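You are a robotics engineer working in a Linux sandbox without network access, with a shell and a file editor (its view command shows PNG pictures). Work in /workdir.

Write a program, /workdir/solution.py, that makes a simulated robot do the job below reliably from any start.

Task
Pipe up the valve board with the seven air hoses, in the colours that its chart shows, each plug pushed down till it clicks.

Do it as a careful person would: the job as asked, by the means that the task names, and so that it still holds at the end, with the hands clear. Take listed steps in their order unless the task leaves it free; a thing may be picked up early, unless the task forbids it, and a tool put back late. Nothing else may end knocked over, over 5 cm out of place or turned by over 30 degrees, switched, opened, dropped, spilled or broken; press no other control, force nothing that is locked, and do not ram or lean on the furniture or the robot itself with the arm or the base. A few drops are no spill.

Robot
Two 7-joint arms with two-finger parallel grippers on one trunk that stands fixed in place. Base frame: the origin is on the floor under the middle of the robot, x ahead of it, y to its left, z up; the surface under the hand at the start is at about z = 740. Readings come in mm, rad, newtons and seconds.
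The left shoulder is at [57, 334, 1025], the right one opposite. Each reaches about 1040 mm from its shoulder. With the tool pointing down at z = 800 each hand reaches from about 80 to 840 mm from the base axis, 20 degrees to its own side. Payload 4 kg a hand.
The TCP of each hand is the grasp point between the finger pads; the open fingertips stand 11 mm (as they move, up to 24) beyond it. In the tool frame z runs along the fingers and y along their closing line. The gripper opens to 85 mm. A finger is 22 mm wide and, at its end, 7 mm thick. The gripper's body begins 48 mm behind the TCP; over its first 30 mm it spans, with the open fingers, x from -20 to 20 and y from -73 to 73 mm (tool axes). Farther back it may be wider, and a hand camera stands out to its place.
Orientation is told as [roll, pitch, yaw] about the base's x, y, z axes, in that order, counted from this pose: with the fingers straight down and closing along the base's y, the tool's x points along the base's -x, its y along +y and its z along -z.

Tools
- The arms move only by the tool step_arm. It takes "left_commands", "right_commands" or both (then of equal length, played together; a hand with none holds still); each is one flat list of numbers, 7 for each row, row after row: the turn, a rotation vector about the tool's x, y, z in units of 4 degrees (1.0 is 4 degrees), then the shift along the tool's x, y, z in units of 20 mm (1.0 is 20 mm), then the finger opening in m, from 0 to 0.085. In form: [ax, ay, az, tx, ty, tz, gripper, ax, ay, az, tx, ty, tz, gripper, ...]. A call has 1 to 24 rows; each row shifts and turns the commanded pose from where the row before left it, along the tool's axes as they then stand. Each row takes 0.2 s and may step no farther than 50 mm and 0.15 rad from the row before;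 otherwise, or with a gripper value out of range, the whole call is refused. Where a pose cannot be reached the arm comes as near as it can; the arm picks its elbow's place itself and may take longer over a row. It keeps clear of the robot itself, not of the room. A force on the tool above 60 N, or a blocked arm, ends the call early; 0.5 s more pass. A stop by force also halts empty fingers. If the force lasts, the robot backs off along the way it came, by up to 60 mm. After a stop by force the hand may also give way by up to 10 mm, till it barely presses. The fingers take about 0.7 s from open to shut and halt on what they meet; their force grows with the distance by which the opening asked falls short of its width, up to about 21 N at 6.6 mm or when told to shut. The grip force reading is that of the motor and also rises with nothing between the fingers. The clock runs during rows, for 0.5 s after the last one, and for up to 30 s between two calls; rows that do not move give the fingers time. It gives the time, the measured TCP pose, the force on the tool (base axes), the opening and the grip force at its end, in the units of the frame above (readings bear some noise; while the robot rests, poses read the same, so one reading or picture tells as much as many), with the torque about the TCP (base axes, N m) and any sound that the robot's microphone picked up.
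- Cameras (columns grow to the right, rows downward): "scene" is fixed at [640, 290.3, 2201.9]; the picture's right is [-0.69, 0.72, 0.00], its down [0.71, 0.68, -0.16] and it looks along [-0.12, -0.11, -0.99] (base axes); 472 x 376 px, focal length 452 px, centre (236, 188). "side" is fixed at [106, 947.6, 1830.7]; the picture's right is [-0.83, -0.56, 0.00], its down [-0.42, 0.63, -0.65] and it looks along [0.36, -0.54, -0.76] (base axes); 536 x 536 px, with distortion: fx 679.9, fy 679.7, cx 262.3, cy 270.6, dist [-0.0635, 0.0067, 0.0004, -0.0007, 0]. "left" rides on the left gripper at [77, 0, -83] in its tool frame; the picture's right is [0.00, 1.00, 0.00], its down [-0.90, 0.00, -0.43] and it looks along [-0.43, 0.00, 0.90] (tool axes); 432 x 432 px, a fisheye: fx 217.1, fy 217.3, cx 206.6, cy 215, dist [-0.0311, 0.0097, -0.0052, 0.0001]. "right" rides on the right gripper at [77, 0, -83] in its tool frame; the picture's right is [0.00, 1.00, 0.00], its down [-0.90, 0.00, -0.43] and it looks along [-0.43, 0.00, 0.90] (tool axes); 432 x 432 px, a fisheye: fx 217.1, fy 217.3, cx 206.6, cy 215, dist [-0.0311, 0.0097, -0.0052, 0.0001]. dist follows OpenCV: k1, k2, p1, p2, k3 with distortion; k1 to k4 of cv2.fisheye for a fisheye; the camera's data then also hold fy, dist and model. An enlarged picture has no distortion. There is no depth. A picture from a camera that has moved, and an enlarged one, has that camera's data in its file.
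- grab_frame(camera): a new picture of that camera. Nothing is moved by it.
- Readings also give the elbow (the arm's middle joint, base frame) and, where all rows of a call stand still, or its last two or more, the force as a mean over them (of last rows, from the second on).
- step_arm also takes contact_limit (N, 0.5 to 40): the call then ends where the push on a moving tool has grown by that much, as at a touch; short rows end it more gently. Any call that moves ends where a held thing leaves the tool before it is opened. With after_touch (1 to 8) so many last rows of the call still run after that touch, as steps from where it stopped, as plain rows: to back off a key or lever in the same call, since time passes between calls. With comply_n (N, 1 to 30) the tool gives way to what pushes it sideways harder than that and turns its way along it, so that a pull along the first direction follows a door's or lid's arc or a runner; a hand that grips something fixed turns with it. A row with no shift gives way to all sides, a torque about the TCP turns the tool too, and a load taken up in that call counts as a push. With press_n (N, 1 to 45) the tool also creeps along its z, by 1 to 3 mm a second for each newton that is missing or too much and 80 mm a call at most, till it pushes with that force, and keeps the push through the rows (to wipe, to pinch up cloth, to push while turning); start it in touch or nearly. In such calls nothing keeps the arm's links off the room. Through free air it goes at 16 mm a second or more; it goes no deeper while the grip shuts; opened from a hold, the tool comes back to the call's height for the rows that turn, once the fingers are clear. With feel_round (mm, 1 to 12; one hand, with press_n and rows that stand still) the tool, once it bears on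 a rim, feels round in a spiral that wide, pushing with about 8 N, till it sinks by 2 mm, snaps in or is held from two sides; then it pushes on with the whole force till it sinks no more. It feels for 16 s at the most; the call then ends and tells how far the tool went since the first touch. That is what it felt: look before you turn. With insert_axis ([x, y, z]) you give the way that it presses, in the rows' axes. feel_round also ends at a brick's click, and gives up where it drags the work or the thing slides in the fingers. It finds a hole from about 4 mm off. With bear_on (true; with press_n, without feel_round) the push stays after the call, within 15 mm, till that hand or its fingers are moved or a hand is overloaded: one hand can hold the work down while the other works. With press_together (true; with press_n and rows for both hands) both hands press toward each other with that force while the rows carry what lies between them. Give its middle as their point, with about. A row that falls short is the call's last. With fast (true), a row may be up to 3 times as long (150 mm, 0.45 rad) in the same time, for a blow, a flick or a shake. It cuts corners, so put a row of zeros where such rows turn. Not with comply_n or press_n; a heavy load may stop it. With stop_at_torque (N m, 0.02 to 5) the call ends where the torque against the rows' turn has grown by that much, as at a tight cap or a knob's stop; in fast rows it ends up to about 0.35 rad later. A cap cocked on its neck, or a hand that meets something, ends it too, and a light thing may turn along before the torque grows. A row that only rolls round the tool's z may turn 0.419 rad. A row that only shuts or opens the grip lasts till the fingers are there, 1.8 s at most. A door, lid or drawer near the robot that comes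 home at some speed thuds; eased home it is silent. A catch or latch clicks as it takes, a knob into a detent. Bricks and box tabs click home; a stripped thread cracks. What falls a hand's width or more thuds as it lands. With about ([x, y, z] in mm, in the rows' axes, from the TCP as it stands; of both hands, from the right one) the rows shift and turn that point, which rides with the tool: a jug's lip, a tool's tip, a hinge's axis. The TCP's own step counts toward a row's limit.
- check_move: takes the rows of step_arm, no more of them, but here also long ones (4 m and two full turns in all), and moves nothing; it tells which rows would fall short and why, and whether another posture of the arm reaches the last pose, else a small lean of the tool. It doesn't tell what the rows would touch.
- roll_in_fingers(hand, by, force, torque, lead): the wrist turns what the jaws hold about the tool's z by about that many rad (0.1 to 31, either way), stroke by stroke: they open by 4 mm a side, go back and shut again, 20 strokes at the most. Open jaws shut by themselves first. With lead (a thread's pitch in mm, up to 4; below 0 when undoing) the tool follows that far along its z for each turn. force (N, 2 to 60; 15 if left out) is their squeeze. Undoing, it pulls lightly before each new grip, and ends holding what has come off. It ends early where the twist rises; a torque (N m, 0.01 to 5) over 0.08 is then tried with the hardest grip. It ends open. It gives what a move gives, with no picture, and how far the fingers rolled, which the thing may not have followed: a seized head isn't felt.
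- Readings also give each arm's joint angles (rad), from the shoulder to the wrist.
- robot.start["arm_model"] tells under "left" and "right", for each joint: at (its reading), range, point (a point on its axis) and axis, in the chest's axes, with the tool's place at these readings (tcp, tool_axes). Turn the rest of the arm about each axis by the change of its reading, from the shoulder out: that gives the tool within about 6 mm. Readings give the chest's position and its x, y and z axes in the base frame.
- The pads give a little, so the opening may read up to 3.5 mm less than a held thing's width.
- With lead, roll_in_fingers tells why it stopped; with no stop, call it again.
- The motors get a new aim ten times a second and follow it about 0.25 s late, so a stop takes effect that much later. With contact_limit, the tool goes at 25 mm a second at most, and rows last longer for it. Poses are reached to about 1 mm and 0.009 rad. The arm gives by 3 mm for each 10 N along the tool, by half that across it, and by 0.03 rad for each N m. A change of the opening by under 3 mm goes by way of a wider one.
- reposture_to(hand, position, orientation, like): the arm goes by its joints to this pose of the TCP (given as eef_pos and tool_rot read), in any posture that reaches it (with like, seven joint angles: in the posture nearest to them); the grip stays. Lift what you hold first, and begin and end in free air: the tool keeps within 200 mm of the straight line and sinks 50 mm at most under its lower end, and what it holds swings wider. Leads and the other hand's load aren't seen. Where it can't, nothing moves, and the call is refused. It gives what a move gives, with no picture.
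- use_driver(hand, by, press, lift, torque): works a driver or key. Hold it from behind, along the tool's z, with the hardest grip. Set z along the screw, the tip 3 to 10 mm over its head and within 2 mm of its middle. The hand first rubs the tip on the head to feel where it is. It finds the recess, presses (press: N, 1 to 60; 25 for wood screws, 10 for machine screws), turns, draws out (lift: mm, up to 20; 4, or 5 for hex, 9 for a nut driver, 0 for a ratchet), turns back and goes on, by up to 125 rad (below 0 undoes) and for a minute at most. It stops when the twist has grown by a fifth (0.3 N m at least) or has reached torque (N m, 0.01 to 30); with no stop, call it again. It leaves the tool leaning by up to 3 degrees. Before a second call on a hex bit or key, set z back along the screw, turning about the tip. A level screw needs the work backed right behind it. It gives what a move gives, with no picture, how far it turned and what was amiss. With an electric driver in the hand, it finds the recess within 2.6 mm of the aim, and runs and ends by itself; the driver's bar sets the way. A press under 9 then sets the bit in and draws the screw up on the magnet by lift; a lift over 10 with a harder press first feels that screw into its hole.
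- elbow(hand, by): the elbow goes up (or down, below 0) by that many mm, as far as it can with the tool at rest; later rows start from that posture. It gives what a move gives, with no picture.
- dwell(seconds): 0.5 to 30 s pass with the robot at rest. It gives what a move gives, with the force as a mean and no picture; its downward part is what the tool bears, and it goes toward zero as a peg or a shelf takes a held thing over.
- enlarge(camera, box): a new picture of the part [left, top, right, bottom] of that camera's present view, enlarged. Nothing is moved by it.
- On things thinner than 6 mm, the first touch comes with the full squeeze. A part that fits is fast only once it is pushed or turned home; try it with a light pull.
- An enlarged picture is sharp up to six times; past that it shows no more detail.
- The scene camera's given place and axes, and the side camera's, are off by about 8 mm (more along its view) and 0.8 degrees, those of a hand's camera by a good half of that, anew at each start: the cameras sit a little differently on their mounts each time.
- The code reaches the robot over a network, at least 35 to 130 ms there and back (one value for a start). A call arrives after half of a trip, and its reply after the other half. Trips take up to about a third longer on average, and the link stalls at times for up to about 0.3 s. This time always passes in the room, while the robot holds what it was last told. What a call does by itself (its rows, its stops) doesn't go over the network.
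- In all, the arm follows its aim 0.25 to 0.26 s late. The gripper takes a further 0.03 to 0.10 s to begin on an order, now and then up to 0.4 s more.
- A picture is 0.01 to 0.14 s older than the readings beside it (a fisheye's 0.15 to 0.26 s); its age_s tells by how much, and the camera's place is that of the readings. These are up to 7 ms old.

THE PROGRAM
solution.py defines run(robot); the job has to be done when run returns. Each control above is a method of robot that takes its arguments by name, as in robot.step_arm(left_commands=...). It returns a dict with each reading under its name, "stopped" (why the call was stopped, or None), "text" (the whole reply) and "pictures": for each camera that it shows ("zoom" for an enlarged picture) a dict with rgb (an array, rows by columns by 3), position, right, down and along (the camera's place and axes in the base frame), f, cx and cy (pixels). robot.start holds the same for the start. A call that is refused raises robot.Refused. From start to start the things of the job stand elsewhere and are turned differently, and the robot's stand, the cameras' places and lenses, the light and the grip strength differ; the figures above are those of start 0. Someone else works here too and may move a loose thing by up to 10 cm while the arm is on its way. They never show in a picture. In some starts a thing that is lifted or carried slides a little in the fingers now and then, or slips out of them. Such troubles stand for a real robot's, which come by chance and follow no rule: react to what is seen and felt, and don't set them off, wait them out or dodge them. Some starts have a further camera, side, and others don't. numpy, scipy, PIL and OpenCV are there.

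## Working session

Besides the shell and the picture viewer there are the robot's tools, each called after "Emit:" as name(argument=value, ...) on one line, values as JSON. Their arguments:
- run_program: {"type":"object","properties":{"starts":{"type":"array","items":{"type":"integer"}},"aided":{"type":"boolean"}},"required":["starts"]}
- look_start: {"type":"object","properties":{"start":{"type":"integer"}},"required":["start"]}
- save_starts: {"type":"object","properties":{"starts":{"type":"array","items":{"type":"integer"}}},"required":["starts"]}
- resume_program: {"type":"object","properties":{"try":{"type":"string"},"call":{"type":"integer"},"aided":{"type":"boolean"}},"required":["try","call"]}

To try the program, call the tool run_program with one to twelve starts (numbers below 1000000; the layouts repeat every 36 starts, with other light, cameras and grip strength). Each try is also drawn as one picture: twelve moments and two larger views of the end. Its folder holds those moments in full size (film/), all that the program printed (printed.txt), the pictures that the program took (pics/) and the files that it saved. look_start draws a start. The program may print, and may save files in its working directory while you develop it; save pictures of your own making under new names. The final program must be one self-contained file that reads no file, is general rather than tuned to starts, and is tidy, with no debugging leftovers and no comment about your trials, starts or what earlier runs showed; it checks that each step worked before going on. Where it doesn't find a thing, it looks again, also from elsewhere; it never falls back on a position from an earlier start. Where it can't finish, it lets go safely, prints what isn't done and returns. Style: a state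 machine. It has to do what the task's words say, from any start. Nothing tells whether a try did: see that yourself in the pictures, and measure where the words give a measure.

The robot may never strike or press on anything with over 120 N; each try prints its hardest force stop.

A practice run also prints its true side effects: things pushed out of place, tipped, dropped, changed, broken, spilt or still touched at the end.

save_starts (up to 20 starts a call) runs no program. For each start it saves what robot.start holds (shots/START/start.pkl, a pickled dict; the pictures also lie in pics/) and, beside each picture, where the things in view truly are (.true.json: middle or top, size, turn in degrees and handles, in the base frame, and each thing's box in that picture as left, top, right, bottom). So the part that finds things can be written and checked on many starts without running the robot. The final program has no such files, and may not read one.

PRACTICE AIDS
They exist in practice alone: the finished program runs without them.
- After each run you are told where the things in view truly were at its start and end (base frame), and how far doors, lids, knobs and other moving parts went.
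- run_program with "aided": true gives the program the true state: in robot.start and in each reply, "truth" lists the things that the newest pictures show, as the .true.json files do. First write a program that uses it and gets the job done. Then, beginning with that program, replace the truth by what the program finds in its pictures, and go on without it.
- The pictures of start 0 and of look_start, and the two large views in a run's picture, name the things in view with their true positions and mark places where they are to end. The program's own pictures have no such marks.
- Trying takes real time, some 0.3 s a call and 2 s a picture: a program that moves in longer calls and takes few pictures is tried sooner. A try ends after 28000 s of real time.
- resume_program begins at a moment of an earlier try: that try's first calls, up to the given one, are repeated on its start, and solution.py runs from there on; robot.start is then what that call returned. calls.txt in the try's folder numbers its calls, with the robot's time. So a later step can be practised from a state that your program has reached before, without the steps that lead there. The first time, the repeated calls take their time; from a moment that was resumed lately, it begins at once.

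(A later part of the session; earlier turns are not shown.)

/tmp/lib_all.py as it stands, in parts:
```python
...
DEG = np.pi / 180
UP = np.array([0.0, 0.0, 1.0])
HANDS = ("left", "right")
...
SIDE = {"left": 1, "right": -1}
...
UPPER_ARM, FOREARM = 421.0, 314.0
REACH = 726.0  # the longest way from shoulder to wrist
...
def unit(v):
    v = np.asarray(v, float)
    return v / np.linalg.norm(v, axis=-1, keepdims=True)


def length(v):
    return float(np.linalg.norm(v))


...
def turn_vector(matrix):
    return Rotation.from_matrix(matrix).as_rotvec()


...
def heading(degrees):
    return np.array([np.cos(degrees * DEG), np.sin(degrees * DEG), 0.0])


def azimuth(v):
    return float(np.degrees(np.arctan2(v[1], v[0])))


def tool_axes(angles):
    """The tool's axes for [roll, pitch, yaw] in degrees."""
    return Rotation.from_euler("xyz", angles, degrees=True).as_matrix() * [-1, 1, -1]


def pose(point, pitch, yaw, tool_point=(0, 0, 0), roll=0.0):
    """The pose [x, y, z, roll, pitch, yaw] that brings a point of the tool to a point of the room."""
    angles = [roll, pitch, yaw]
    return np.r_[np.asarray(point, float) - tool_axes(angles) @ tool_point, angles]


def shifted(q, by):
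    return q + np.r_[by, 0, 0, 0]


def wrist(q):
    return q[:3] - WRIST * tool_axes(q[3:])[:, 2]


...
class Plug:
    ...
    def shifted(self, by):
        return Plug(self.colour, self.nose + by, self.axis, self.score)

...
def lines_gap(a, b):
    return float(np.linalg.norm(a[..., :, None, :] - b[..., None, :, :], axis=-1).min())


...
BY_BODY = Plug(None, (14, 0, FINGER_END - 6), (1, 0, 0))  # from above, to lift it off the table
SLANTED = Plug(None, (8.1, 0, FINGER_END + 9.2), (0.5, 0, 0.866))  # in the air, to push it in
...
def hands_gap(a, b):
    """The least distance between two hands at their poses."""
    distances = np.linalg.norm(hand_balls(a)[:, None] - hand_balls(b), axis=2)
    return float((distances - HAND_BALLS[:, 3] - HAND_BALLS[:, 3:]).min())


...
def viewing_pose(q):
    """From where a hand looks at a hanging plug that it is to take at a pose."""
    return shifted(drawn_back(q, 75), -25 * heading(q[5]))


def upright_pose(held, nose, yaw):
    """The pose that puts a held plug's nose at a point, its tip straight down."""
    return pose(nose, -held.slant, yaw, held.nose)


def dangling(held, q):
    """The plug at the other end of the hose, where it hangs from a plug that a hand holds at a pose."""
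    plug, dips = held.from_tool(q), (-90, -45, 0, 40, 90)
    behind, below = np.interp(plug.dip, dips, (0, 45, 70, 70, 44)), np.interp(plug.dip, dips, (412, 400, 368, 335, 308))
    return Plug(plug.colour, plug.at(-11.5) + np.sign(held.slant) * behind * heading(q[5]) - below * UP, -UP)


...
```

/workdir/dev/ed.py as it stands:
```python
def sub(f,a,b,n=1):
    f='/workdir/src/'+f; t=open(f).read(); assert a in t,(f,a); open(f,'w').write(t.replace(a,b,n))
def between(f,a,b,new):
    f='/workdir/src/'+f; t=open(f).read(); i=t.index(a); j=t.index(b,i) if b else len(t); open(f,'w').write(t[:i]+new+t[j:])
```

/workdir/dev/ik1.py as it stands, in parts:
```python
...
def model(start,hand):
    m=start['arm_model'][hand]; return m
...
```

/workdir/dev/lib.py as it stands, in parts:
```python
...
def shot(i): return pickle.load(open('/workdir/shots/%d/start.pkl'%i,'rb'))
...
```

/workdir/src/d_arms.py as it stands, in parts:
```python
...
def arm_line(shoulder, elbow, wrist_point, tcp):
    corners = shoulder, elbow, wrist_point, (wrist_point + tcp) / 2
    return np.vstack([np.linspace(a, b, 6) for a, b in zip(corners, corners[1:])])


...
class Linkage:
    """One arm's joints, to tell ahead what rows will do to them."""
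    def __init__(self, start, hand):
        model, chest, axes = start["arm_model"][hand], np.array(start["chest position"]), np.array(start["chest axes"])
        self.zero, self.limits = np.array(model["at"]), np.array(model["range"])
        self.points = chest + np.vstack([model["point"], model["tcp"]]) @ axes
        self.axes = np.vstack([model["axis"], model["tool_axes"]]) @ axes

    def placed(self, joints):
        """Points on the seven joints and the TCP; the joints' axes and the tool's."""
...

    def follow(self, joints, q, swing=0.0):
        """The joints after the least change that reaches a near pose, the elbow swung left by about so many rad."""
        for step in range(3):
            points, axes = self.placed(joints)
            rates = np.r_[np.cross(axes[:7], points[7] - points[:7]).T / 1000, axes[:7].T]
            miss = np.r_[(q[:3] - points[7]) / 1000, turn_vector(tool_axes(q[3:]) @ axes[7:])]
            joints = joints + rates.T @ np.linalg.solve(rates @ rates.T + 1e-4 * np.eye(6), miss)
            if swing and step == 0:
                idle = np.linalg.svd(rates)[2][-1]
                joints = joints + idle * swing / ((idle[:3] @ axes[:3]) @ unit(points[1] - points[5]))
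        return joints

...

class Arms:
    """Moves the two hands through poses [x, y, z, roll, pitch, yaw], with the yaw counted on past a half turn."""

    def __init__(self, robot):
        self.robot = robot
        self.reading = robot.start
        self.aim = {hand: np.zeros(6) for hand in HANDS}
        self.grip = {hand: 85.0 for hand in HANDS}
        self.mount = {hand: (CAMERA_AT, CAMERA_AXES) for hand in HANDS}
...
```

```bash
cd /workdir; cat dev/hooks.py dev/fake.py dev/n.sh dev/pics.py dev/lib.py dev/ed.py dev/all.sh dev/x5.py; ls runs | tail -20
```

```text
import pickle as _pk, time as _tm, traceback as _tb
np.set_printoptions(linewidth=200,suppress=True,precision=1)
class Logged:
    def __init__(s,robot):
        s._r=robot; s.start=robot.start; s.Refused=robot.Refused; s.log=[('start',{},robot.start)]; s.t0=_tm.time(); s.f=open('notes.txt','w'); s.clock=0; s.truth=None; s.npic=0
    def __getattr__(s,name):
        def f(**k):
            r=getattr(s._r,name)(**k); s.log.append((name,k,r)); s.clock=r.get('clock',s.clock); s.truth=r.get('truth',s.truth)
            for l in r['text'].split('\n'):
                if 'heard' in l or 'out of reach' in l or 'first touch' in l: s.write('   >>',l[:260])
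            if r['stopped'] and 'as much as was asked' not in r['stopped']: s.write('   STOP',r['stopped'][:200])
            for h in HANDS:
                if h+'_wrist_force' in r and length(r[h+'_wrist_force'])>6: s.write('   force',h,r[h+'_wrist_force'])
            return r
        return f
    def write(s,*w): print('%3d %5.1f %4.0f'%(len(s.log)-1,s.clock,_tm.time()-s.t0),*w,file=s.f,flush=True)
    def save(s): _pk.dump(s.log,open('log.pkl','wb'))
Plug.__repr__=lambda p:'<%s %s az%.0f dip%.0f sl%.0f s%.2f%s>'%(p.colour,p.nose,azimuth(p.axis),p.dip,p.slant,p.score,'') if length(p.nose)<100 else '<%s %s az%.0f dip%.0f s%.2f%s>'%(p.colour,p.nose,azimuth(p.axis),p.dip,p.score,'')
def _note(self,*w):
    R=self.robot; extra=[]
    if w[0]=='peek':
        p=SCENE or R._r.start['pictures'].get('scene')
        if p:
            d=(self.board.to_base([-70,0,820])-p['position'])@np.column_stack([p[k] for k in('right','down','along')]); u,v=(np.array([p['cx'],p['cy']])+p['f']*d[:2]/d[2]).astype(int).tolist()
            R.enlarge(camera='scene',box=[u-80,v-80,u+80,v+80])
        return
    if w[0] in('in hand','second look','taker sees') and R.truth:
        p=w[-1]; h=w[1] if w[0]=='in hand' else None
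        if h: p=p.from_tool(self.arms.measured(h))
        T=[t for t in R.truth if t['name']==p.colour+' hose plug']
        if T:
            t=min(T,key=lambda t:length(t['centre']-p.at(-11.5))); d=t['centre']-p.at(-11.5)
            if h: d=d@tool_axes(self.arms.measured(h)[3:])
            if length(d)<40: extra=['| T-e',d,'tilt %d/%d'%(t['tilt'],round(90-p.dip))]
    R.write(*[round(x,2) if isinstance(x,float) else x for x in w],*extra)
    if w[0]=='state': R.states.append((len(R.log)-1,w[1],_pk.dumps(_enc(self))))
Job.note=_note
Arms.note=lambda s,*w:s.robot.write(*w)
def _enc(o):
    if isinstance(o,(Job,Arms,Planner,Board,Plug)):
        return {'__c':type(o).__name__,'d':{k:_enc(v) for k,v in o.__dict__.items() if k not in('robot','mate','reading','linkage') and not callable(v) and not (isinstance(o,Planner) and k in('arms','board'))}}
    if isinstance(o,dict): return {k:_enc(v) for k,v in o.items()}
    if isinstance(o,(list,tuple)): return type(o)(_enc(v) for v in o)
    return o
def _dec(o):
    if isinstance(o,dict) and '__c' in o:
        x=object.__new__(globals()[o['__c']]); x.mate=None; x.curl=0; x.__dict__.update({k:_dec(v) for k,v in o['d'].items()}); return x
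    if isinstance(o,dict): return {k:_dec(v) for k,v in o.items()}
    if isinstance(o,(list,tuple)): return type(o)(_dec(v) for v in o)
    return o
RESUME=SCENE=None
#RESUME
def run(robot):
    robot=Logged(robot); robot.states=[]
    try:
        if RESUME:
            import base64
            name,blob,start=_pk.loads(base64.b64decode(RESUME)); globals()['SCENE']=start['pictures'].get('scene'); real=robot.start; robot.start=start; job=Job(robot)
            old=_dec(_pk.loads(blob)); job.arms.__dict__.update(old.arms.__dict__); old.arms=job.arms
            job.planner=Planner(job.arms,old.board); job.planner.__dict__.update(old.planner.__dict__); old.planner=job.planner; job.planner.seated=old.seated
            job.__dict__.update(old.__dict__); job.arms.reading=real if 'left_eef_pos' in real else robot.dwell(seconds=0.5)
            job.locate_board=getattr(job,name); job.run()
        else: Job(robot).run()
    except SystemExit: pass
    except Exception: robot.write(_tb.format_exc()); print('CRASH',_tb.format_exc()[-300:])
    finally: robot.save(); _pk.dump(robot.states,open('states.pkl','wb'))
# kinematic dry run of the whole job with made-up perception: reports reach/joint/wall/gap problems
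from lib import *
import sys
Plug.__repr__=lambda p:'<%s az%.0f>'%(p.nose.round(),azimuth(p.axis))
B=pickle.load(open('/workdir/dev/boards.pkl','rb'))
class R:
    Refused=KeyError
    def __init__(s,st):
        s.start=shot(st); s.k={h:Linkage(s.start,h) for h in HANDS}; s.j={h:np.array(s.start[h+'_joint angles']) for h in HANDS}
        s.q={h:np.r_[s.start[h+'_eef_pos'],np.degrees(s.start[h+'_tool_rot'])] for h in HANDS}; s.t=0; s.bad={}; s.at={}; s.tag=''
    def read(s):
        r={'stopped':None,'text':'heard: snap','pictures':{}}
        for h in HANDS: r.update({h+'_eef_pos':s.q[h][:3],h+'_tool_rot':np.radians(s.q[h][3:]),h+'_joint angles':s.j[h],h+'_opening':12.8,h+'_wrist_force':np.zeros(3)})
        return r
    def flag(s,what,v):
        if v>s.bad.get((s.tag,what),0): s.at[(s.tag,what)]=[s.q[h].round() for h in HANDS]+[s.k[h].placed(s.j[h])[0][3].round() for h in HANDS]
        s.bad[(s.tag,what)]=max(s.bad.get((s.tag,what),0),round(v))
    def step_arm(s,**k):
        rows={h:np.reshape(k[h+'_commands'],(-1,7)) for h in HANDS if h+'_commands' in k}
        for i in range(len(next(iter(rows.values())))):
            for h,r in rows.items():
                A=tool_axes(s.q[h][3:]); p=s.q[h][:3]+A@r[i,3:6]*20; A=A@turn(r[i,:3]*4*DEG)
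                assert length(r[i,3:6])*20<=50 and length(r[i,:3])*4*DEG<=.15,(s.tag,r[i])
                s.q[h]=np.r_[p,Rotation.from_matrix(A*[-1,1,-1]).as_euler('xyz',degrees=True)]; s.j[h]=s.k[h].follow(s.j[h],s.q[h])
                P=s.k[h].placed(s.j[h])[0]; L=s.k[h].limits; over=np.maximum(L[:,0]-s.j[h],s.j[h]-L[:,1])
                if over.max()>0: s.flag(h[0]+'j%d'%(over.argmax()+1),over.max()/DEG)
                if length(P[7]-p)>3: s.flag(h[0]+'reach',length(P[7]-p))
                if P[3,1]<s.job.board.origin[1]+WALL_Y+85: s.flag('wall',s.job.board.origin[1]+WALL_Y+85-P[3,1])
                if s.job.planner.room(s.q[h])<0 and not s.tag.endswith(('insert','release')): s.flag(h[0]+'room',-s.job.planner.room(s.q[h]))
            g=hands_gap(*s.q.values())
            if g<15: s.flag('hands',15-g)
            a,b=[np.vstack([np.linspace(P[1],P[3],8),np.linspace(P[3],P[5],8),np.linspace(P[5],P[5]+.6*(P[7]-P[5]),5)]) for P in (s.k[h].placed(s.j[h])[0] for h in HANDS)]
            g=np.linalg.norm(a[:,None]-b,axis=2).min()
            if g<135: s.flag("arms",135-g)
            J=s.job
            if len(J.held)==2:
                e=[J.held[h].from_tool(s.q[h]).at(-60) for h in HANDS]
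                if length(e[0]-e[1])>318: s.flag('taut',length(e[0]-e[1]))
            if len(J.held)==1 and J.arms.grip[OTHER[next(iter(J.held))]]>0 and s.tag.endswith('take'):
                h=next(iter(J.held)); d=dangling(J.held[h],s.q[h]); line=d.nose+UP*np.arange(40,300,10)[:,None]
                g=(np.linalg.norm(line[:,None]-hand_balls(s.q[OTHER[h]])[2:],axis=2)-HAND_BALLS[2:,3]).min()
                if g<0: s.flag('hose',-g)
            s.t+=.2
        s.t+=.6; return s.read()
    def reposture_to(s,hand,position,orientation,like):
        s.q[hand]=np.r_[position,np.degrees(orientation)]; s.j[hand]=np.array(like); s.t+=1.5; s.nrep=getattr(s,'nrep',0)+1
        for _ in range(5): s.j[hand]=s.k[hand].follow(s.j[hand],s.q[hand])
        return s.read()
    def dwell(s,**k): return s.read()
    grab_frame=dwell
class V: position=np.array([0,0,1000.])
def same(views,p,**k):
    p=p[0] if isinstance(p,list) else p
    return Plug(p.colour,p.nose,p.axis,1.0)
import lib
lib.fit_plug=lib.best_fit=lib.find_hanging=same
lib.fit_taken=lambda v,p,q:same(0,p.to_tool(q)); lib.fit_carried=lambda v,p:p
def true_plugs(st):
    H={}
    for f in glob.glob('/workdir/shots/%d/pics/*.true.json'%st):
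        T=json.load(open(f)); T=T if isinstance(T,list) else T.get('things',T)
        for t in T:
            if 'hose plug' in t['name']:
                a=heading(t['yaw']+90); a*=-np.sign(a[1]*(t['centre'][1]-B[st][1])); H[tuple(t['centre'])]=Plug(t['name'].split()[0],t['centre']+11.5*a,a,1)
    P=list(H.values()); b=Board(*B[st]); rg=np.random.default_rng(st)
    for c,side,n in (('blue',1,2),('blue',-1,1),('white',1,1),('white',-1,2),('red',1,1)):
        Q=[p for p in P if p.colour==c and side*(p.nose[1]-B[st][1])>0]; P=[p for p in P if p not in Q]
        Q=[p for i,p in enumerate(Q) if all(length(p.nose-o.nose)>5 for o in Q[:i])]
        while len(Q)<2*n:
            x=rg.uniform(-260,30); Q+=[Plug(c,b.to_base([x+d,side*250,746.5]),heading(-side*90+rg.uniform(-12,12)),1) for d in (0,40)]
        P+=Q
    return P
def dry(st,verbose=False):
    r=R(st); j=r.job=Job(r); P=true_plugs(st); j.arms.look=lambda *a,**k:V; j.clutter=lambda *a:0
    def survey(h):
        j.planner.chart_edge={1:130,-1:130}
        Q=[p for p in P if SIDE[h]*(p.nose[1]-B[st][1])>0]
        if 'cross' in verbose and h==j.waiting()[0][3] and any(p.colour==j.waiting()[0][2] and p not in Q for p in P): Q=[]
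        return V,[Hose([p,p],np.array([p.at(-s) for s in range(0,200,10)])) for p in Q]
    j.survey=survey; j.calibrate=j.decide; lib.find_board=lambda v:(Board(*B[st]),1)
    def note(*w):
        if w[0]=='state':
            r.tag=(j.ports[j.valve_hand] if j.ports else '')+' '+w[1]
            if w[1]=='pick':
                near=sorted([p for p in P if p.colour==j.plug.colour],key=lambda p:length(p.nose-j.plug.nose))[:2]
                if len(near)>1 and length(near[1].nose-j.plug.nose)>60: near=near[:1]
                for p in near: P.remove(p)
        elif w[0]=='TROUBLE' or verbose and w[0] in verbose: print('  ',r.tag,*w)
    j.note=note; t=time.time(); j.run(); print(st,np.round(B[st][:2]),'t%.0f cpu%.0f rep%d'%(r.t,time.time()-t,getattr(r,'nrep',0)),'; '.join('%s %s %d'%(*k,v) for k,v in r.bad.items())[:700])
    if 'at' in verbose:
        for k,v in r.at.items():
            if r.bad[k]>9: print('    ',k,r.bad[k],*v)
if __name__=='__main__':
    np.set_printoptions(precision=0)
    for st in sys.argv[1].split(','): dry(int(st),sys.argv[2:])
#!/bin/bash
# n.sh run [pattern] [from] [to]: compact notes
grep -v " state \|survey\|calibration\| down \|first look\|over port\|heard: snap$\|   force\|it sank and bears\|first touch" /workdir/runs/$1/notes.txt | grep -E "${2:-.}" | sed -E 's/ +/ /g; s/^ ?([0-9]+) [0-9.]+ [0-9]+/\1/; s/; the commanded pose.*//; s/a hand was stopped on its way: //; s/stopped in //' | awk -v a=${3:-0} -v b=${4:-99999} '$1+0>=a && $1+0<=b' | cut -c1-${W:-150}
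# pics.py size cols run:lo-hi ... : all pictures in those call ranges
import pickle,cv2,numpy as np,sys
size,c=int(sys.argv[1]),int(sys.argv[2]); ims=[]
for a in sys.argv[3:]:
    run,rs=a.split(':'); log=pickle.load(open('/workdir/runs/%s/log.pkl'%run,'rb'))
    for r in rs.split(','):
        lo,hi=(list(map(int,r.split('-')))*2)[:2]
        for n in range(lo,min(hi+1,len(log))):
            if log[n][2]['pictures']:
                im=cv2.resize(list(log[n][2]['pictures'].values())[0]['rgb'],(size,size),interpolation=cv2.INTER_AREA).copy(); cv2.putText(im,run[9:]+':'+str(n),(4,16),0,0.6,(255,255,0),2); ims.append(im)
c=min(c,len(ims))
while len(ims)%c: ims.append(np.zeros_like(ims[0]))
cv2.imwrite('/workdir/v/m.png',np.vstack([np.hstack(ims[i:i+c]) for i in range(0,len(ims),c)])[...,::-1])
import glob,pickle,json,time
_src=''.join(open(f).read() for f in sorted(glob.glob('/workdir/src/[a-y]_*.py')))
open('/tmp/lib_all.py','w').write(_src)
exec(compile(_src,'/tmp/lib_all.py','exec'),globals())
def shot(i): return pickle.load(open('/workdir/shots/%d/start.pkl'%i,'rb'))
def tile(ims,n,name='/workdir/v/m.png'):
    ims=list(ims)
    while len(ims)%n: ims.append(np.zeros_like(ims[0]))
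    cv2.imwrite(name,np.vstack([np.hstack(ims[i:i+n]) for i in range(0,len(ims),n)])[...,::-1])
np.set_printoptions(linewidth=200,suppress=True,precision=2)
def views_of(path):
    log=pickle.load(open(path,'rb')); out=[]; last=log[0][2]
    for n,k,r in log:
        if 'left_eef_pos' in r: last=r
        if n in('grab_frame','enlarge') and k['camera'] in HANDS:
            v=View(list(r['pictures'].values())[0],last[k['camera']+'_eef_pos']); v.hand=k['camera']; v.truth=r.get('truth'); v.reading=last; out.append(v)
    return out
def draw(v,plugs,scale=1,im=None):
    im=cv2.resize(v.rgb,None,fx=scale,fy=scale,interpolation=cv2.INTER_CUBIC) if im is None else im
    for p in plugs:
        for u in v.project(body_outline(p,v.position)[0])*scale: cv2.circle(im,(int(u[0]),int(u[1])),1 if scale*v.f>500 else 0,(0,255,0),-1)
        u=v.project(p.at(12))*scale; cv2.circle(im,(int(u[0]),int(u[1])),2,(255,255,0),-1)
    return im
def sub(f,a,b,n=1):
    f='/workdir/src/'+f; t=open(f).read(); assert a in t,(f,a); open(f,'w').write(t.replace(a,b,n))
def between(f,a,b,new):
    f='/workdir/src/'+f; t=open(f).read(); i=t.index(a); j=t.index(b,i) if b else len(t); open(f,'w').write(t[:i]+new+t[j:])
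cd /workdir/dev; (python3 fake.py $(seq -s, 0 17) $@ > /tmp/f1 & python3 fake.py $(seq -s, 18 35) $@ > /tmp/f2; wait); cat /tmp/f1 /tmp/f2 | grep -v "^All" | grep -v "rep[0-9]* $" | cut -c1-260

def _watch(self,n,hand,point,gap=0.0,pic=1):
    R=self.robot
    for i in range(n):
        if i%pic==0: self.arms.look(hand,point,90)
        if gap: R.dwell(seconds=gap)
        T=[t for t in R.truth if t['name'].endswith('hose plug') and t['centre'][2]>800]
        if T:
            t=min(T,key=lambda t:t['centre'][2]); R.write('W',np.array(t['centre']),t['tilt'])
def _hang(self):
    arms,(holder,)=self.arms,self.held; taker=OTHER[holder]
    start=arms.aim[holder]
    top=pose([500,110,1270],-45,270)
    mid=np.r_[start[:2],1200,0,0,(start[5]+270)/2]
    self.carry(140,**{holder:[mid,np.r_[start[:2],1270,top[3:]],top]})
    exp=Plug('blue',[500,45,930],-UP)
    R=self.robot
    q=viewing_pose(taking_pose(exp,20))
    self.travel(**{taker:q})
    _watch(self,16,taker,exp.middle)
    _watch(self,8,taker,exp.middle,2.0)
    _watch(self,10,taker,exp.middle)
    self.carry(140,**{holder:[shifted(top,[0,30,0])]})
    _watch(self,16,taker,exp.middle)
    _watch(self,5,taker,exp.middle,0.5,10)
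    raise SystemExit
Job.hang=_hang
027_start33
027_start7
028_start13
028_start14
028_start15
028_start17
028_start24
028_start26
028_start28
028_start31
028_start7
029_start1
029_start13
029_start15
029_start18
029_start2
029_start26
029_start28
029_start7
030_start2
```

View /workdir/start0/pics/000_side.png

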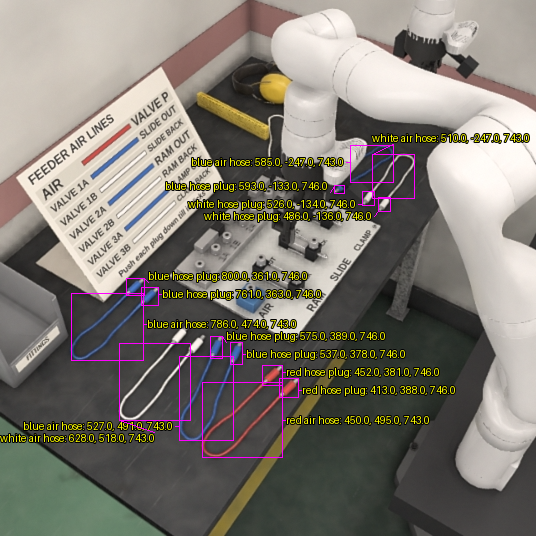

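```bash
cd /workdir; ls runs/030_start2 runs/029_start2; python3 dev/pics.py 330 4 030_start2:28-40; W=170 dev/n.sh 029_start2 "" 0 110 | head -60; grep " state " runs/029_start2/notes.txt | head -24
```

```text
runs/029_start2:
calls.txt
film
film.png
log.pkl
notes.txt
pics
printed.txt
solution.py
states.pkl

runs/030_start2:
calls.txt
film
film.png
log.pkl
notes.txt
pics
printed.txt
solution.py
states.pkl
19 way -40 <blue [515. 286.1 746.5] az-90 dip0 s0.78> left 0
19 line 2A left 290 10 [-114.9 -96.4 190. ]
23 second look <blue [513.7 286.7 748.2] az-94 dip-4 s0.95> | T-e [-0.5 -0.2 -1.5] tilt 90/94
29 hang left [ 538.5 291.3 1153.6 0. 55. 106.4] 10.0
34 elbow right [ 18.6 99.5 167.7 4. 5. ]
38 expected <blue [534.4 305.2 751.5] az-180 dip90 s0.00>
40 taker sees <blue [540.2 309.8 754.9] az-79 dip85 s0.97> | T-e [-2. -0.9 0.6] tilt 5/5
46 in hand right taken <blue [ 8.2 0.6 33.7] az0 dip-59 sl31 s0.74> | T-e [-1.6 -0. 3. ] tilt 7/5
47 hang right [ 489.9 274. 1071.1 0. -31. 35. ] 315.0
56 expected <blue [534.4 305.2 751.5] az-180 dip90 s0.00>
58 taker sees <blue [538.8 291.7 751.4] az-75 dip85 s0.95> | T-e [-0.6 0.4 1.1] tilt 7/5
64 in hand left taken <blue [ 9. -0.1 33. ] az0 dip-58 sl32 s0.73> | T-e [-0.1 0.3 -0.8] tilt 7/3
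68 in hand right 0.04 <blue [ 8.2 0. 33.7] az0 dip-59 sl31 s0.00> | T-e [-1.4 -0.2 3.3] tilt 5/0
69 in hand left -0.04 <blue [ 9. -0. 33.] az0 dip-58 sl32 s0.00> | T-e [ 0.1 -0.1 -0.1] tilt 4/0
72 entered 2A [-0.4 -1.2 11. ] [-0.1 0. 1.1] True
73 felt 2A [-0. 1.6 4.3]
74 pushed 2A [-0.1 0.8 -0.8] heard: snap [-2.6 -1.7 17.4]
81 cylinder RAM OUT -9 -39
84 in hand right -0.05 <blue [ 8.2 0. 33.7] az0 dip-59 sl31 s0.00> | T-e [-0.7 0.2 3.5] tilt 5/0
87 entered RAM OUT [-0.2 -0.2 12.6] [ 0. -0.2 -0.2] True
88 felt RAM OUT [0.6 0.6 6.7]
89 pushed RAM OUT [1.4 0.1 5. ] [-2.1 -2.6 20.8]
91 in hand right -0.11 <blue [ 8.2 0. 33.7] az0 dip-59 sl31 s0.00> | T-e [-1.7 0.7 2.6] tilt 6/1
94 entered RAM OUT [ 0.6 0.7 13. ] [-0.4 0. 0.2] True
95 felt RAM OUT [-5.2 1.2 6.4]
96 pushed RAM OUT [-4.1 1.1 0.7] heard: snap [-1.8 -2.4 17. ]
103 way 0 <white [ 500.6 -175.4 746.5] az90 dip-0 s0.96> right 0
103 line 2B right -290 5 [-114.9 96.4 190. ]
107 second look <white [ 501.3 -177.6 747.2] az87 dip-1 s0.98> | T-e [ 0.3 0.1 -0.9] tilt 90/91
  0   0.0    0 state locate_board
  2   6.8    3 state calibrate
 16  38.8   26 state decide
 16  38.8   26 state find_plug
 19  38.8   32 state pick
 29  52.6   41 state decide
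 29  52.6   41 state hang
 31  60.0   52 state take
 40  80.8   79 state grip_standing
 47  89.5   92 state decide
 47  89.5   92 state let_hang
 51  99.3  109 state take
 58 112.8  134 state grip_standing
 65 121.5  144 state decide
 65 121.5  144 state bring_to_valve
 69 128.0  158 state insert
 74 147.0  179 state release
 81 163.6  193 state decide
 81 163.6  193 state bring_to_cylinder
 84 168.6  201 state insert
 96 199.6  241 state release
102 212.1  248 state decide
102 212.1  248 state find_plug
103 212.1  251 state pick
```

View /workdir/v/m.png

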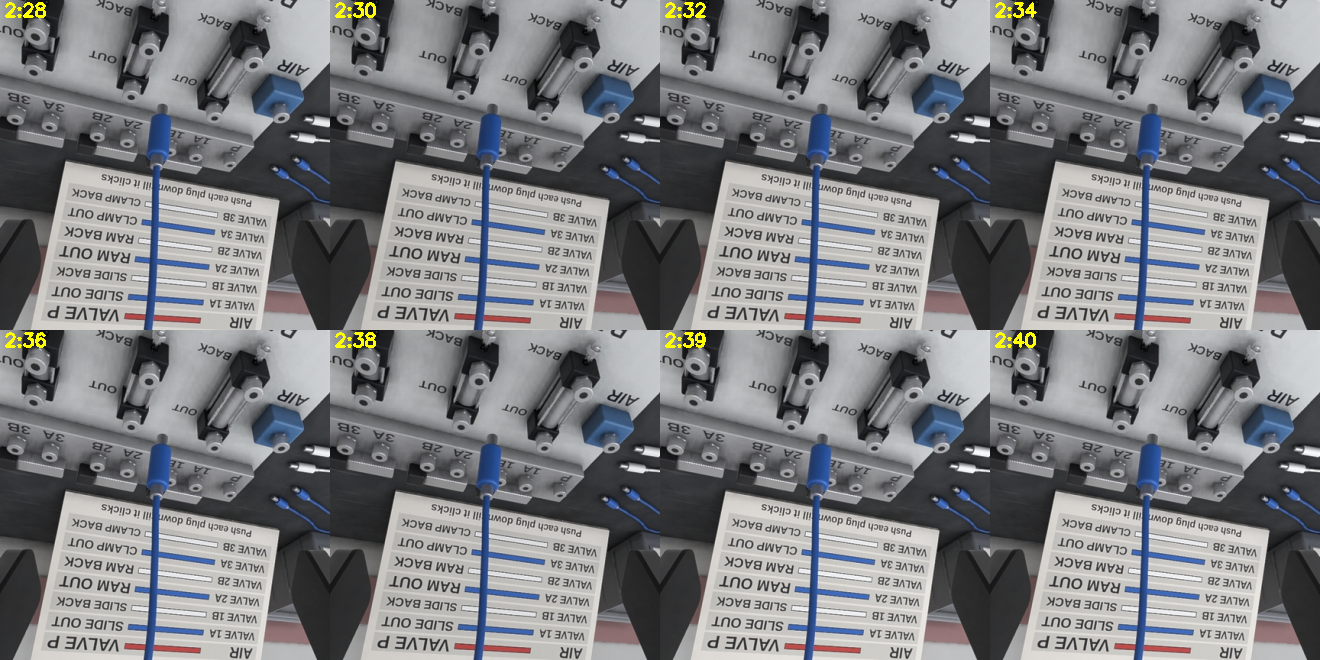

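```bash
cd /workdir; cat > /tmp/e.py <<'E'
from ed import *
between('d_arms.py','    def follow(self, joints, q, swing=0.0):','class Arms:','''    def follow(self, joints, q):
        """The joints after the least change that reaches a near pose."""
        for _ in range(3):
            points, axes = self.placed(joints)
            rates = np.r_[np.cross(axes[:7], points[7] - points[:7]).T / 1000, axes[:7].T]
            miss = np.r_[(q[:3] - points[7]) / 1000, turn_vector(tool_axes(q[3:]) @ axes[7:])]
            joints = joints + rates.T @ np.linalg.solve(rates @ rates.T + 1e-4 * np.eye(6), miss)
        return joints

    def plain(self, q):
        """About the joints that reach a pose with the elbow straight up."""
        to_wrist = wrist(q) - self.shoulder
        span, ahead = np.clip(length(to_wrist), 200, REACH), unit(to_wrist * [1, 1, 0])
        lean = np.arccos(unit(to_wrist)[2]) - np.arccos((span ** 2 + UPPER_ARM ** 2 - FOREARM ** 2) / (2 * span * UPPER_ARM))
        bend = np.arccos((span ** 2 - UPPER_ARM ** 2 - FOREARM ** 2) / (2 * UPPER_ARM * FOREARM))
        along, left = ahead * np.sin(lean + bend) + UP * np.cos(lean + bend), np.cross(UP, ahead)
        hand = np.array([np.cross(left, along), left, along]) @ tool_axes(q[3:]) * [-1, -1, 1]
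        twist, fold, spin = np.arctan2(hand[1, 2], hand[0, 2]), np.arccos(hand[2, 2]), np.arctan2(hand[2, 1], -hand[2, 0])
        return np.array([-self.side * azimuth(ahead) * DEG, lean, 0, bend, self.side * twist, fold, self.side * spin])

    def line(self, joints):
        """Points along the middle of the arm."""
        points = self.placed(joints)[0]
        return arm_line(points[1], points[3], points[5], points[7])


''')
sub('d_arms.py','''        self.axes = np.vstack([model["axis"], model["tool_axes"]]) @ axes
''','''        self.axes = np.vstack([model["axis"], model["tool_axes"]]) @ axes
        self.shoulder, self.side = self.points[1], SIDE[hand]
''')
E
PYTHONPATH=dev python3 /tmp/e.py; cat > /tmp/t.py <<'E'
from lib import *
print(np.ptp([shot(i)['chest position'] for i in range(36)],axis=0))
S=shot(0); rg=np.random.default_rng(0)
for h in HANDS:
    L=Linkage(S,h); s=SIDE[h]; print(L.limits.T, L.shoulder)
    for q in ([470,0,1355,0,55,70],[450,20,970,0,-30,-20],[450,20,970,0,-30,250],[500,300,760,0,0,90],[700,100,820,0,-30,270],[450,0,1270,0,-30,-20],[450,0,1270,0,-30,250],[470,0,1355,0,55,160],[500,300,1350,0,55,110]):
        q=np.array(q,float)*[1,s,1,s,1,s]; j=L.plain(q); P,A=L.placed(j); j2=L.follow(j,q); P2,A2=L.placed(j2)
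        print(h,q,j,round(length(P[7]-q[:3])),round(length(turn_vector(tool_axes(q[3:])@A[7:]))/DEG),'|',round(np.abs(j2-j).max(),2),round(length(P2[7]-q[:3]),1),round(length(wrist(q)-L.shoulder)))
E
PYTHONPATH=dev python3 /tmp/t.py
```

```text
Traceback (most recent call last):
  File "/tmp/t.py", line 1, in <module>
    from lib import *
  File "/workdir/dev/lib.py", line 4, in <module>
    exec(compile(_src,'/tmp/lib_all.py','exec'),globals())
    ~~~~^^^^^^^^^^^^^^^^^^^^^^^^^^^^^^^^^^^^^^^^^^^^^^^^^^
  File "/tmp/lib_all.py", line 4, in <module>
    import cv2
ModuleNotFoundError: No module named 'cv2'
```

```bash
cd /workdir; cat > /tmp/t.py <<'E'
from lib import *
S=shot(0); L={h:Linkage(S,h) for h in HANDS}
def info(h,q):
    j=L[h].plain(q); return '%d j2 %.2f j5 %.1f j6 %.2f j7 %.2f'%(length(wrist(q)-L[h].shoulder),j[1],j[4],j[5],j[6])
def gap(a,b): return '%d/%d'%(lines_gap(L['left'].line(L['left'].plain(a)),L['right'].line(L['right'].plain(b))),hands_gap(a,b))
def holding(held,nose,pitch,yaw):
    q=pose(np.zeros(3),pitch,yaw); return shifted(q,nose-dangling(held,q).nose)
def looks(nose,yaw):
    q=upright_pose(SLANTED,nose,yaw); v=viewing_pose(q); return [q]+[shifted(v,s*65*heading(yaw+90)) for s in(-1,1)]
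for nose in ([470,30,945],[470,60,945],[500,60,945]):
  nose=np.array(nose,float); print(nose)
  for tc in (0,20,40):
    T=looks(nose,tc); print(' C take',tc,[info('right',q) for q in T]); 
    for up in (0,55): print('    C hold',info('right',holding(SLANTED,nose+up*UP,-30,tc)))
  T=looks(nose,20)
  for hv,p in ((70,55),(90,55),(110,55),(90,65)):
    Q=[holding(BY_BODY,nose+up*UP,p,hv) for up in (0,55)]; print(' V body',hv,p,[info('left',q) for q in Q],[gap(Q[0],t) for t in T])
  for tv in (250,270,290):
    T=looks(nose,tv); Q=holding(SLANTED,nose,-30,20); print(' V take',tv,[info('left',q) for q in T[:1]],[gap(t,Q) for t in T],'hold',[info('left',holding(SLANTED,nose+up*UP,-30,tv)) for up in(0,55)])
    Q=holding(BY_BODY,nose,55,-160); print('     C body',info('right',Q),[gap(t,Q) for t in T])
E
PYTHONPATH=$PYTHONPATH:dev python3 /tmp/t.py
```

```text
[470.  30. 945.]
 C take 0 ['491 j2 0.42 j5 0.6 j6 0.81 j7 1.78', '452 j2 0.15 j5 0.6 j6 0.94 j7 1.82', '547 j2 0.41 j5 0.5 j6 1.09 j7 1.75']
    C hold 664 j2 0.30 j5 0.5 j6 1.67 j7 2.18
    C hold 708 j2 0.40 j5 0.5 j6 1.89 j7 2.30
 C take 20 ['457 j2 0.34 j5 0.5 j6 0.57 j7 2.25', '424 j2 0.07 j5 0.4 j6 0.68 j7 2.46', '483 j2 0.24 j5 0.5 j6 0.83 j7 2.11']
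    C hold 632 j2 0.16 j5 0.3 j6 1.46 j7 2.58
    C hold 678 j2 0.23 j5 0.3 j6 1.67 j7 2.64
 C take 40 ['442 j2 0.31 j5 0.1 j6 0.44 j7 3.05', '432 j2 0.09 j5 -0.1 j6 0.62 j7 -2.91', '437 j2 0.11 j5 0.2 j6 0.64 j7 2.75']
    C hold 619 j2 0.10 j5 0.0 j6 1.37 j7 3.09
    C hold 665 j2 0.16 j5 0.0 j6 1.57 j7 3.10
 V body 70 55 ['713 j2 0.57 j5 -1.1 j6 1.99 j7 1.22', '754 j2 0.59 j5 -1.1 j6 2.06 j7 1.07'] ['316/101', '351/139', '280/145']
 V body 90 55 ['659 j2 0.30 j5 -0.9 j6 1.64 j7 1.19', '702 j2 0.38 j5 -1.0 j6 1.78 j7 1.00'] ['297/108', '334/144', '298/140']
 V body 110 55 ['613 j2 0.10 j5 -0.8 j6 1.29 j7 0.97', '660 j2 0.16 j5 -0.8 j6 1.44 j7 0.83'] ['276/110', '309/143', '266/134']
 V body 90 65 ['620 j2 0.25 j5 -1.1 j6 1.58 j7 1.38', '662 j2 0.29 j5 -1.1 j6 1.66 j7 1.20'] ['296/111', '341/149', '296/140']
 V take 250 ['540 j2 0.53 j5 -0.6 j6 1.19 j7 -1.29'] ['255/118', '296/124', '286/156'] hold ['717 j2 0.58 j5 -0.6 j6 2.11 j7 -1.77', '758 j2 0.58 j5 -0.7 j6 2.20 j7 -1.85']
     C body 612 j2 0.10 j5 0.6 j6 1.09 j7 -0.70 ['260/101', '296/145', '285/139']
 V take 270 ['489 j2 0.41 j5 -0.6 j6 0.94 j7 -1.54'] ['255/106', '281/111', '296/150'] hold ['669 j2 0.32 j5 -0.5 j6 1.80 j7 -1.96', '712 j2 0.43 j5 -0.6 j6 2.02 j7 -2.10']
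     C body 612 j2 0.10 j5 0.6 j6 1.09 j7 -0.70 ['262/108', '287/140', '295/144']
 V take 290 ['445 j2 0.31 j5 -0.6 j6 0.69 j7 -1.89'] ['245/86', '243/99', '294/141'] hold ['629 j2 0.15 j5 -0.4 j6 1.56 j7 -2.29', '675 j2 0.21 j5 -0.4 j6 1.76 j7 -2.38']
     C body 612 j2 0.10 j5 0.6 j6 1.09 j7 -0.70 ['258/110', '256/134', '295/143']
[470.  60. 945.]
 C take 0 ['514 j2 0.47 j5 0.6 j6 0.86 j7 1.77', '473 j2 0.21 j5 0.6 j6 0.97 j7 1.79', '571 j2 0.48 j5 0.5 j6 1.14 j7 1.75']
    C hold 681 j2 0.38 j5 0.5 j6 1.71 j7 2.17
    C hold 724 j2 0.51 j5 0.5 j6 1.98 j7 2.32
 C take 20 ['477 j2 0.39 j5 0.5 j6 0.61 j7 2.21', '441 j2 0.12 j5 0.4 j6 0.71 j7 2.38', '505 j2 0.30 j5 0.5 j6 0.87 j7 2.09']
    C hold 646 j2 0.22 j5 0.3 j6 1.49 j7 2.54
    C hold 691 j2 0.30 j5 0.3 j6 1.70 j7 2.61
 C take 40 ['461 j2 0.35 j5 0.1 j6 0.46 j7 2.96', '445 j2 0.13 j5 -0.1 j6 0.62 j7 -3.03', '456 j2 0.17 j5 0.2 j6 0.66 j7 2.69']
    C hold 631 j2 0.15 j5 0.1 j6 1.38 j7 3.03
    C hold 676 j2 0.22 j5 0.1 j6 1.59 j7 3.05
 V body 70 55 ['711 j2 0.55 j5 -1.1 j6 2.03 j7 1.26', '751 j2 0.59 j5 -1.2 j6 2.10 j7 1.09'] ['316/101', '352/139', '263/145']
 V body 90 55 ['656 j2 0.29 j5 -1.0 j6 1.69 j7 1.24', '700 j2 0.37 j5 -1.0 j6 1.82 j7 1.04'] ['298/108', '334/144', '289/140']
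 V body 110 55 ['610 j2 0.09 j5 -0.8 j6 1.35 j7 1.03', '656 j2 0.14 j5 -0.8 j6 1.49 j7 0.89'] ['276/110', '309/143', '266/134']
 V body 90 65 ['619 j2 0.25 j5 -1.1 j6 1.64 j7 1.41', '661 j2 0.29 j5 -1.2 j6 1.72 j7 1.23'] ['296/111', '342/149', '296/140']
 V take 250 ['532 j2 0.51 j5 -0.6 j6 1.21 j7 -1.23'] ['245/118', '288/124', '272/156'] hold ['713 j2 0.55 j5 -0.6 j6 2.12 j7 -1.70', '754 j2 0.57 j5 -0.7 j6 2.24 j7 -1.81']
     C body 627 j2 0.16 j5 0.6 j6 1.12 j7 -0.74 ['251/101', '288/145', '274/139']
 V take 270 ['481 j2 0.39 j5 -0.6 j6 0.96 j7 -1.48'] ['248/106', '278/111', '285/150'] hold ['665 j2 0.31 j5 -0.5 j6 1.82 j7 -1.90', '709 j2 0.40 j5 -0.6 j6 2.04 j7 -2.04']
     C body 627 j2 0.16 j5 0.6 j6 1.12 j7 -0.74 ['256/108', '283/140', '284/144']
 V take 290 ['436 j2 0.29 j5 -0.6 j6 0.71 j7 -1.80'] ['241/86', '243/99', '286/141'] hold ['625 j2 0.13 j5 -0.4 j6 1.59 j7 -2.22', '671 j2 0.19 j5 -0.4 j6 1.78 j7 -2.31']
     C body 627 j2 0.16 j5 0.6 j6 1.12 j7 -0.74 ['253/110', '256/134', '288/143']
[500.  60. 945.]
 C take 0 ['529 j2 0.50 j5 0.6 j6 0.85 j7 1.84', '485 j2 0.25 j5 0.5 j6 0.95 j7 1.87', '581 j2 0.50 j5 0.5 j6 1.13 j7 1.81']
    C hold 690 j2 0.42 j5 0.5 j6 1.71 j7 2.23
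    C hold 733 j2 0.54 j5 0.5 j6 1.96 j7 2.36
 C take 20 ['494 j2 0.42 j5 0.5 j6 0.61 j7 2.30', '457 j2 0.17 j5 0.3 j6 0.70 j7 2.47', '516 j2 0.33 j5 0.5 j6 0.85 j7 2.17']
    C hold 657 j2 0.27 j5 0.3 j6 1.49 j7 2.60
    C hold 701 j2 0.35 j5 0.3 j6 1.72 j7 2.67
 C take 40 ['480 j2 0.39 j5 0.1 j6 0.48 j7 3.05', '464 j2 0.19 j5 -0.1 j6 0.64 j7 -2.95', '470 j2 0.20 j5 0.2 j6 0.65 j7 2.79']
    C hold 643 j2 0.21 j5 0.0 j6 1.39 j7 3.09
    C hold 688 j2 0.28 j5 0.0 j6 1.61 j7 3.10
 V body 70 55 ['732 j2 0.67 j5 -1.1 j6 2.08 j7 1.18', '771 j2 0.62 j5 -1.2 j6 2.10 j7 1.12'] ['311/101', '347/139', '257/145']
 V body 90 55 ['676 j2 0.37 j5 -1.0 j6 1.72 j7 1.21', '718 j2 0.48 j5 -1.0 j6 1.87 j7 0.97'] ['297/108', '334/144', '287/140']
 V body 110 55 ['627 j2 0.16 j5 -0.8 j6 1.37 j7 1.03', '672 j2 0.22 j5 -0.8 j6 1.51 j7 0.88'] ['276/110', '309/143', '266/134']
 V body 90 65 ['640 j2 0.33 j5 -1.1 j6 1.65 j7 1.39', '680 j2 0.38 j5 -1.2 j6 1.74 j7 1.19'] ['296/111', '342/149', '296/140']
 V take 250 ['559 j2 0.57 j5 -0.6 j6 1.25 j7 -1.25'] ['246/118', '288/124', '275/156'] hold ['734 j2 0.65 j5 -0.6 j6 2.18 j7 -1.74', '774 j2 0.60 j5 -0.7 j6 2.22 j7 -1.78']
     C body 636 j2 0.20 j5 0.6 j6 1.09 j7 -0.67 ['253/101', '288/145', '278/139']
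 V take 270 ['507 j2 0.45 j5 -0.6 j6 1.00 j7 -1.49'] ['248/106', '278/111', '285/150'] hold ['684 j2 0.40 j5 -0.5 j6 1.86 j7 -1.91', '727 j2 0.53 j5 -0.6 j6 2.12 j7 -2.09']
     C body 636 j2 0.20 j5 0.6 j6 1.09 j7 -0.67 ['257/108', '283/140', '286/144']
 V take 290 ['461 j2 0.35 j5 -0.6 j6 0.75 j7 -1.80'] ['241/86', '243/99', '286/141'] hold ['642 j2 0.20 j5 -0.4 j6 1.61 j7 -2.21', '687 j2 0.28 j5 -0.5 j6 1.81 j7 -2.31']
     C body 636 j2 0.20 j5 0.6 j6 1.09 j7 -0.67 ['253/110', '256/134', '289/143']
```

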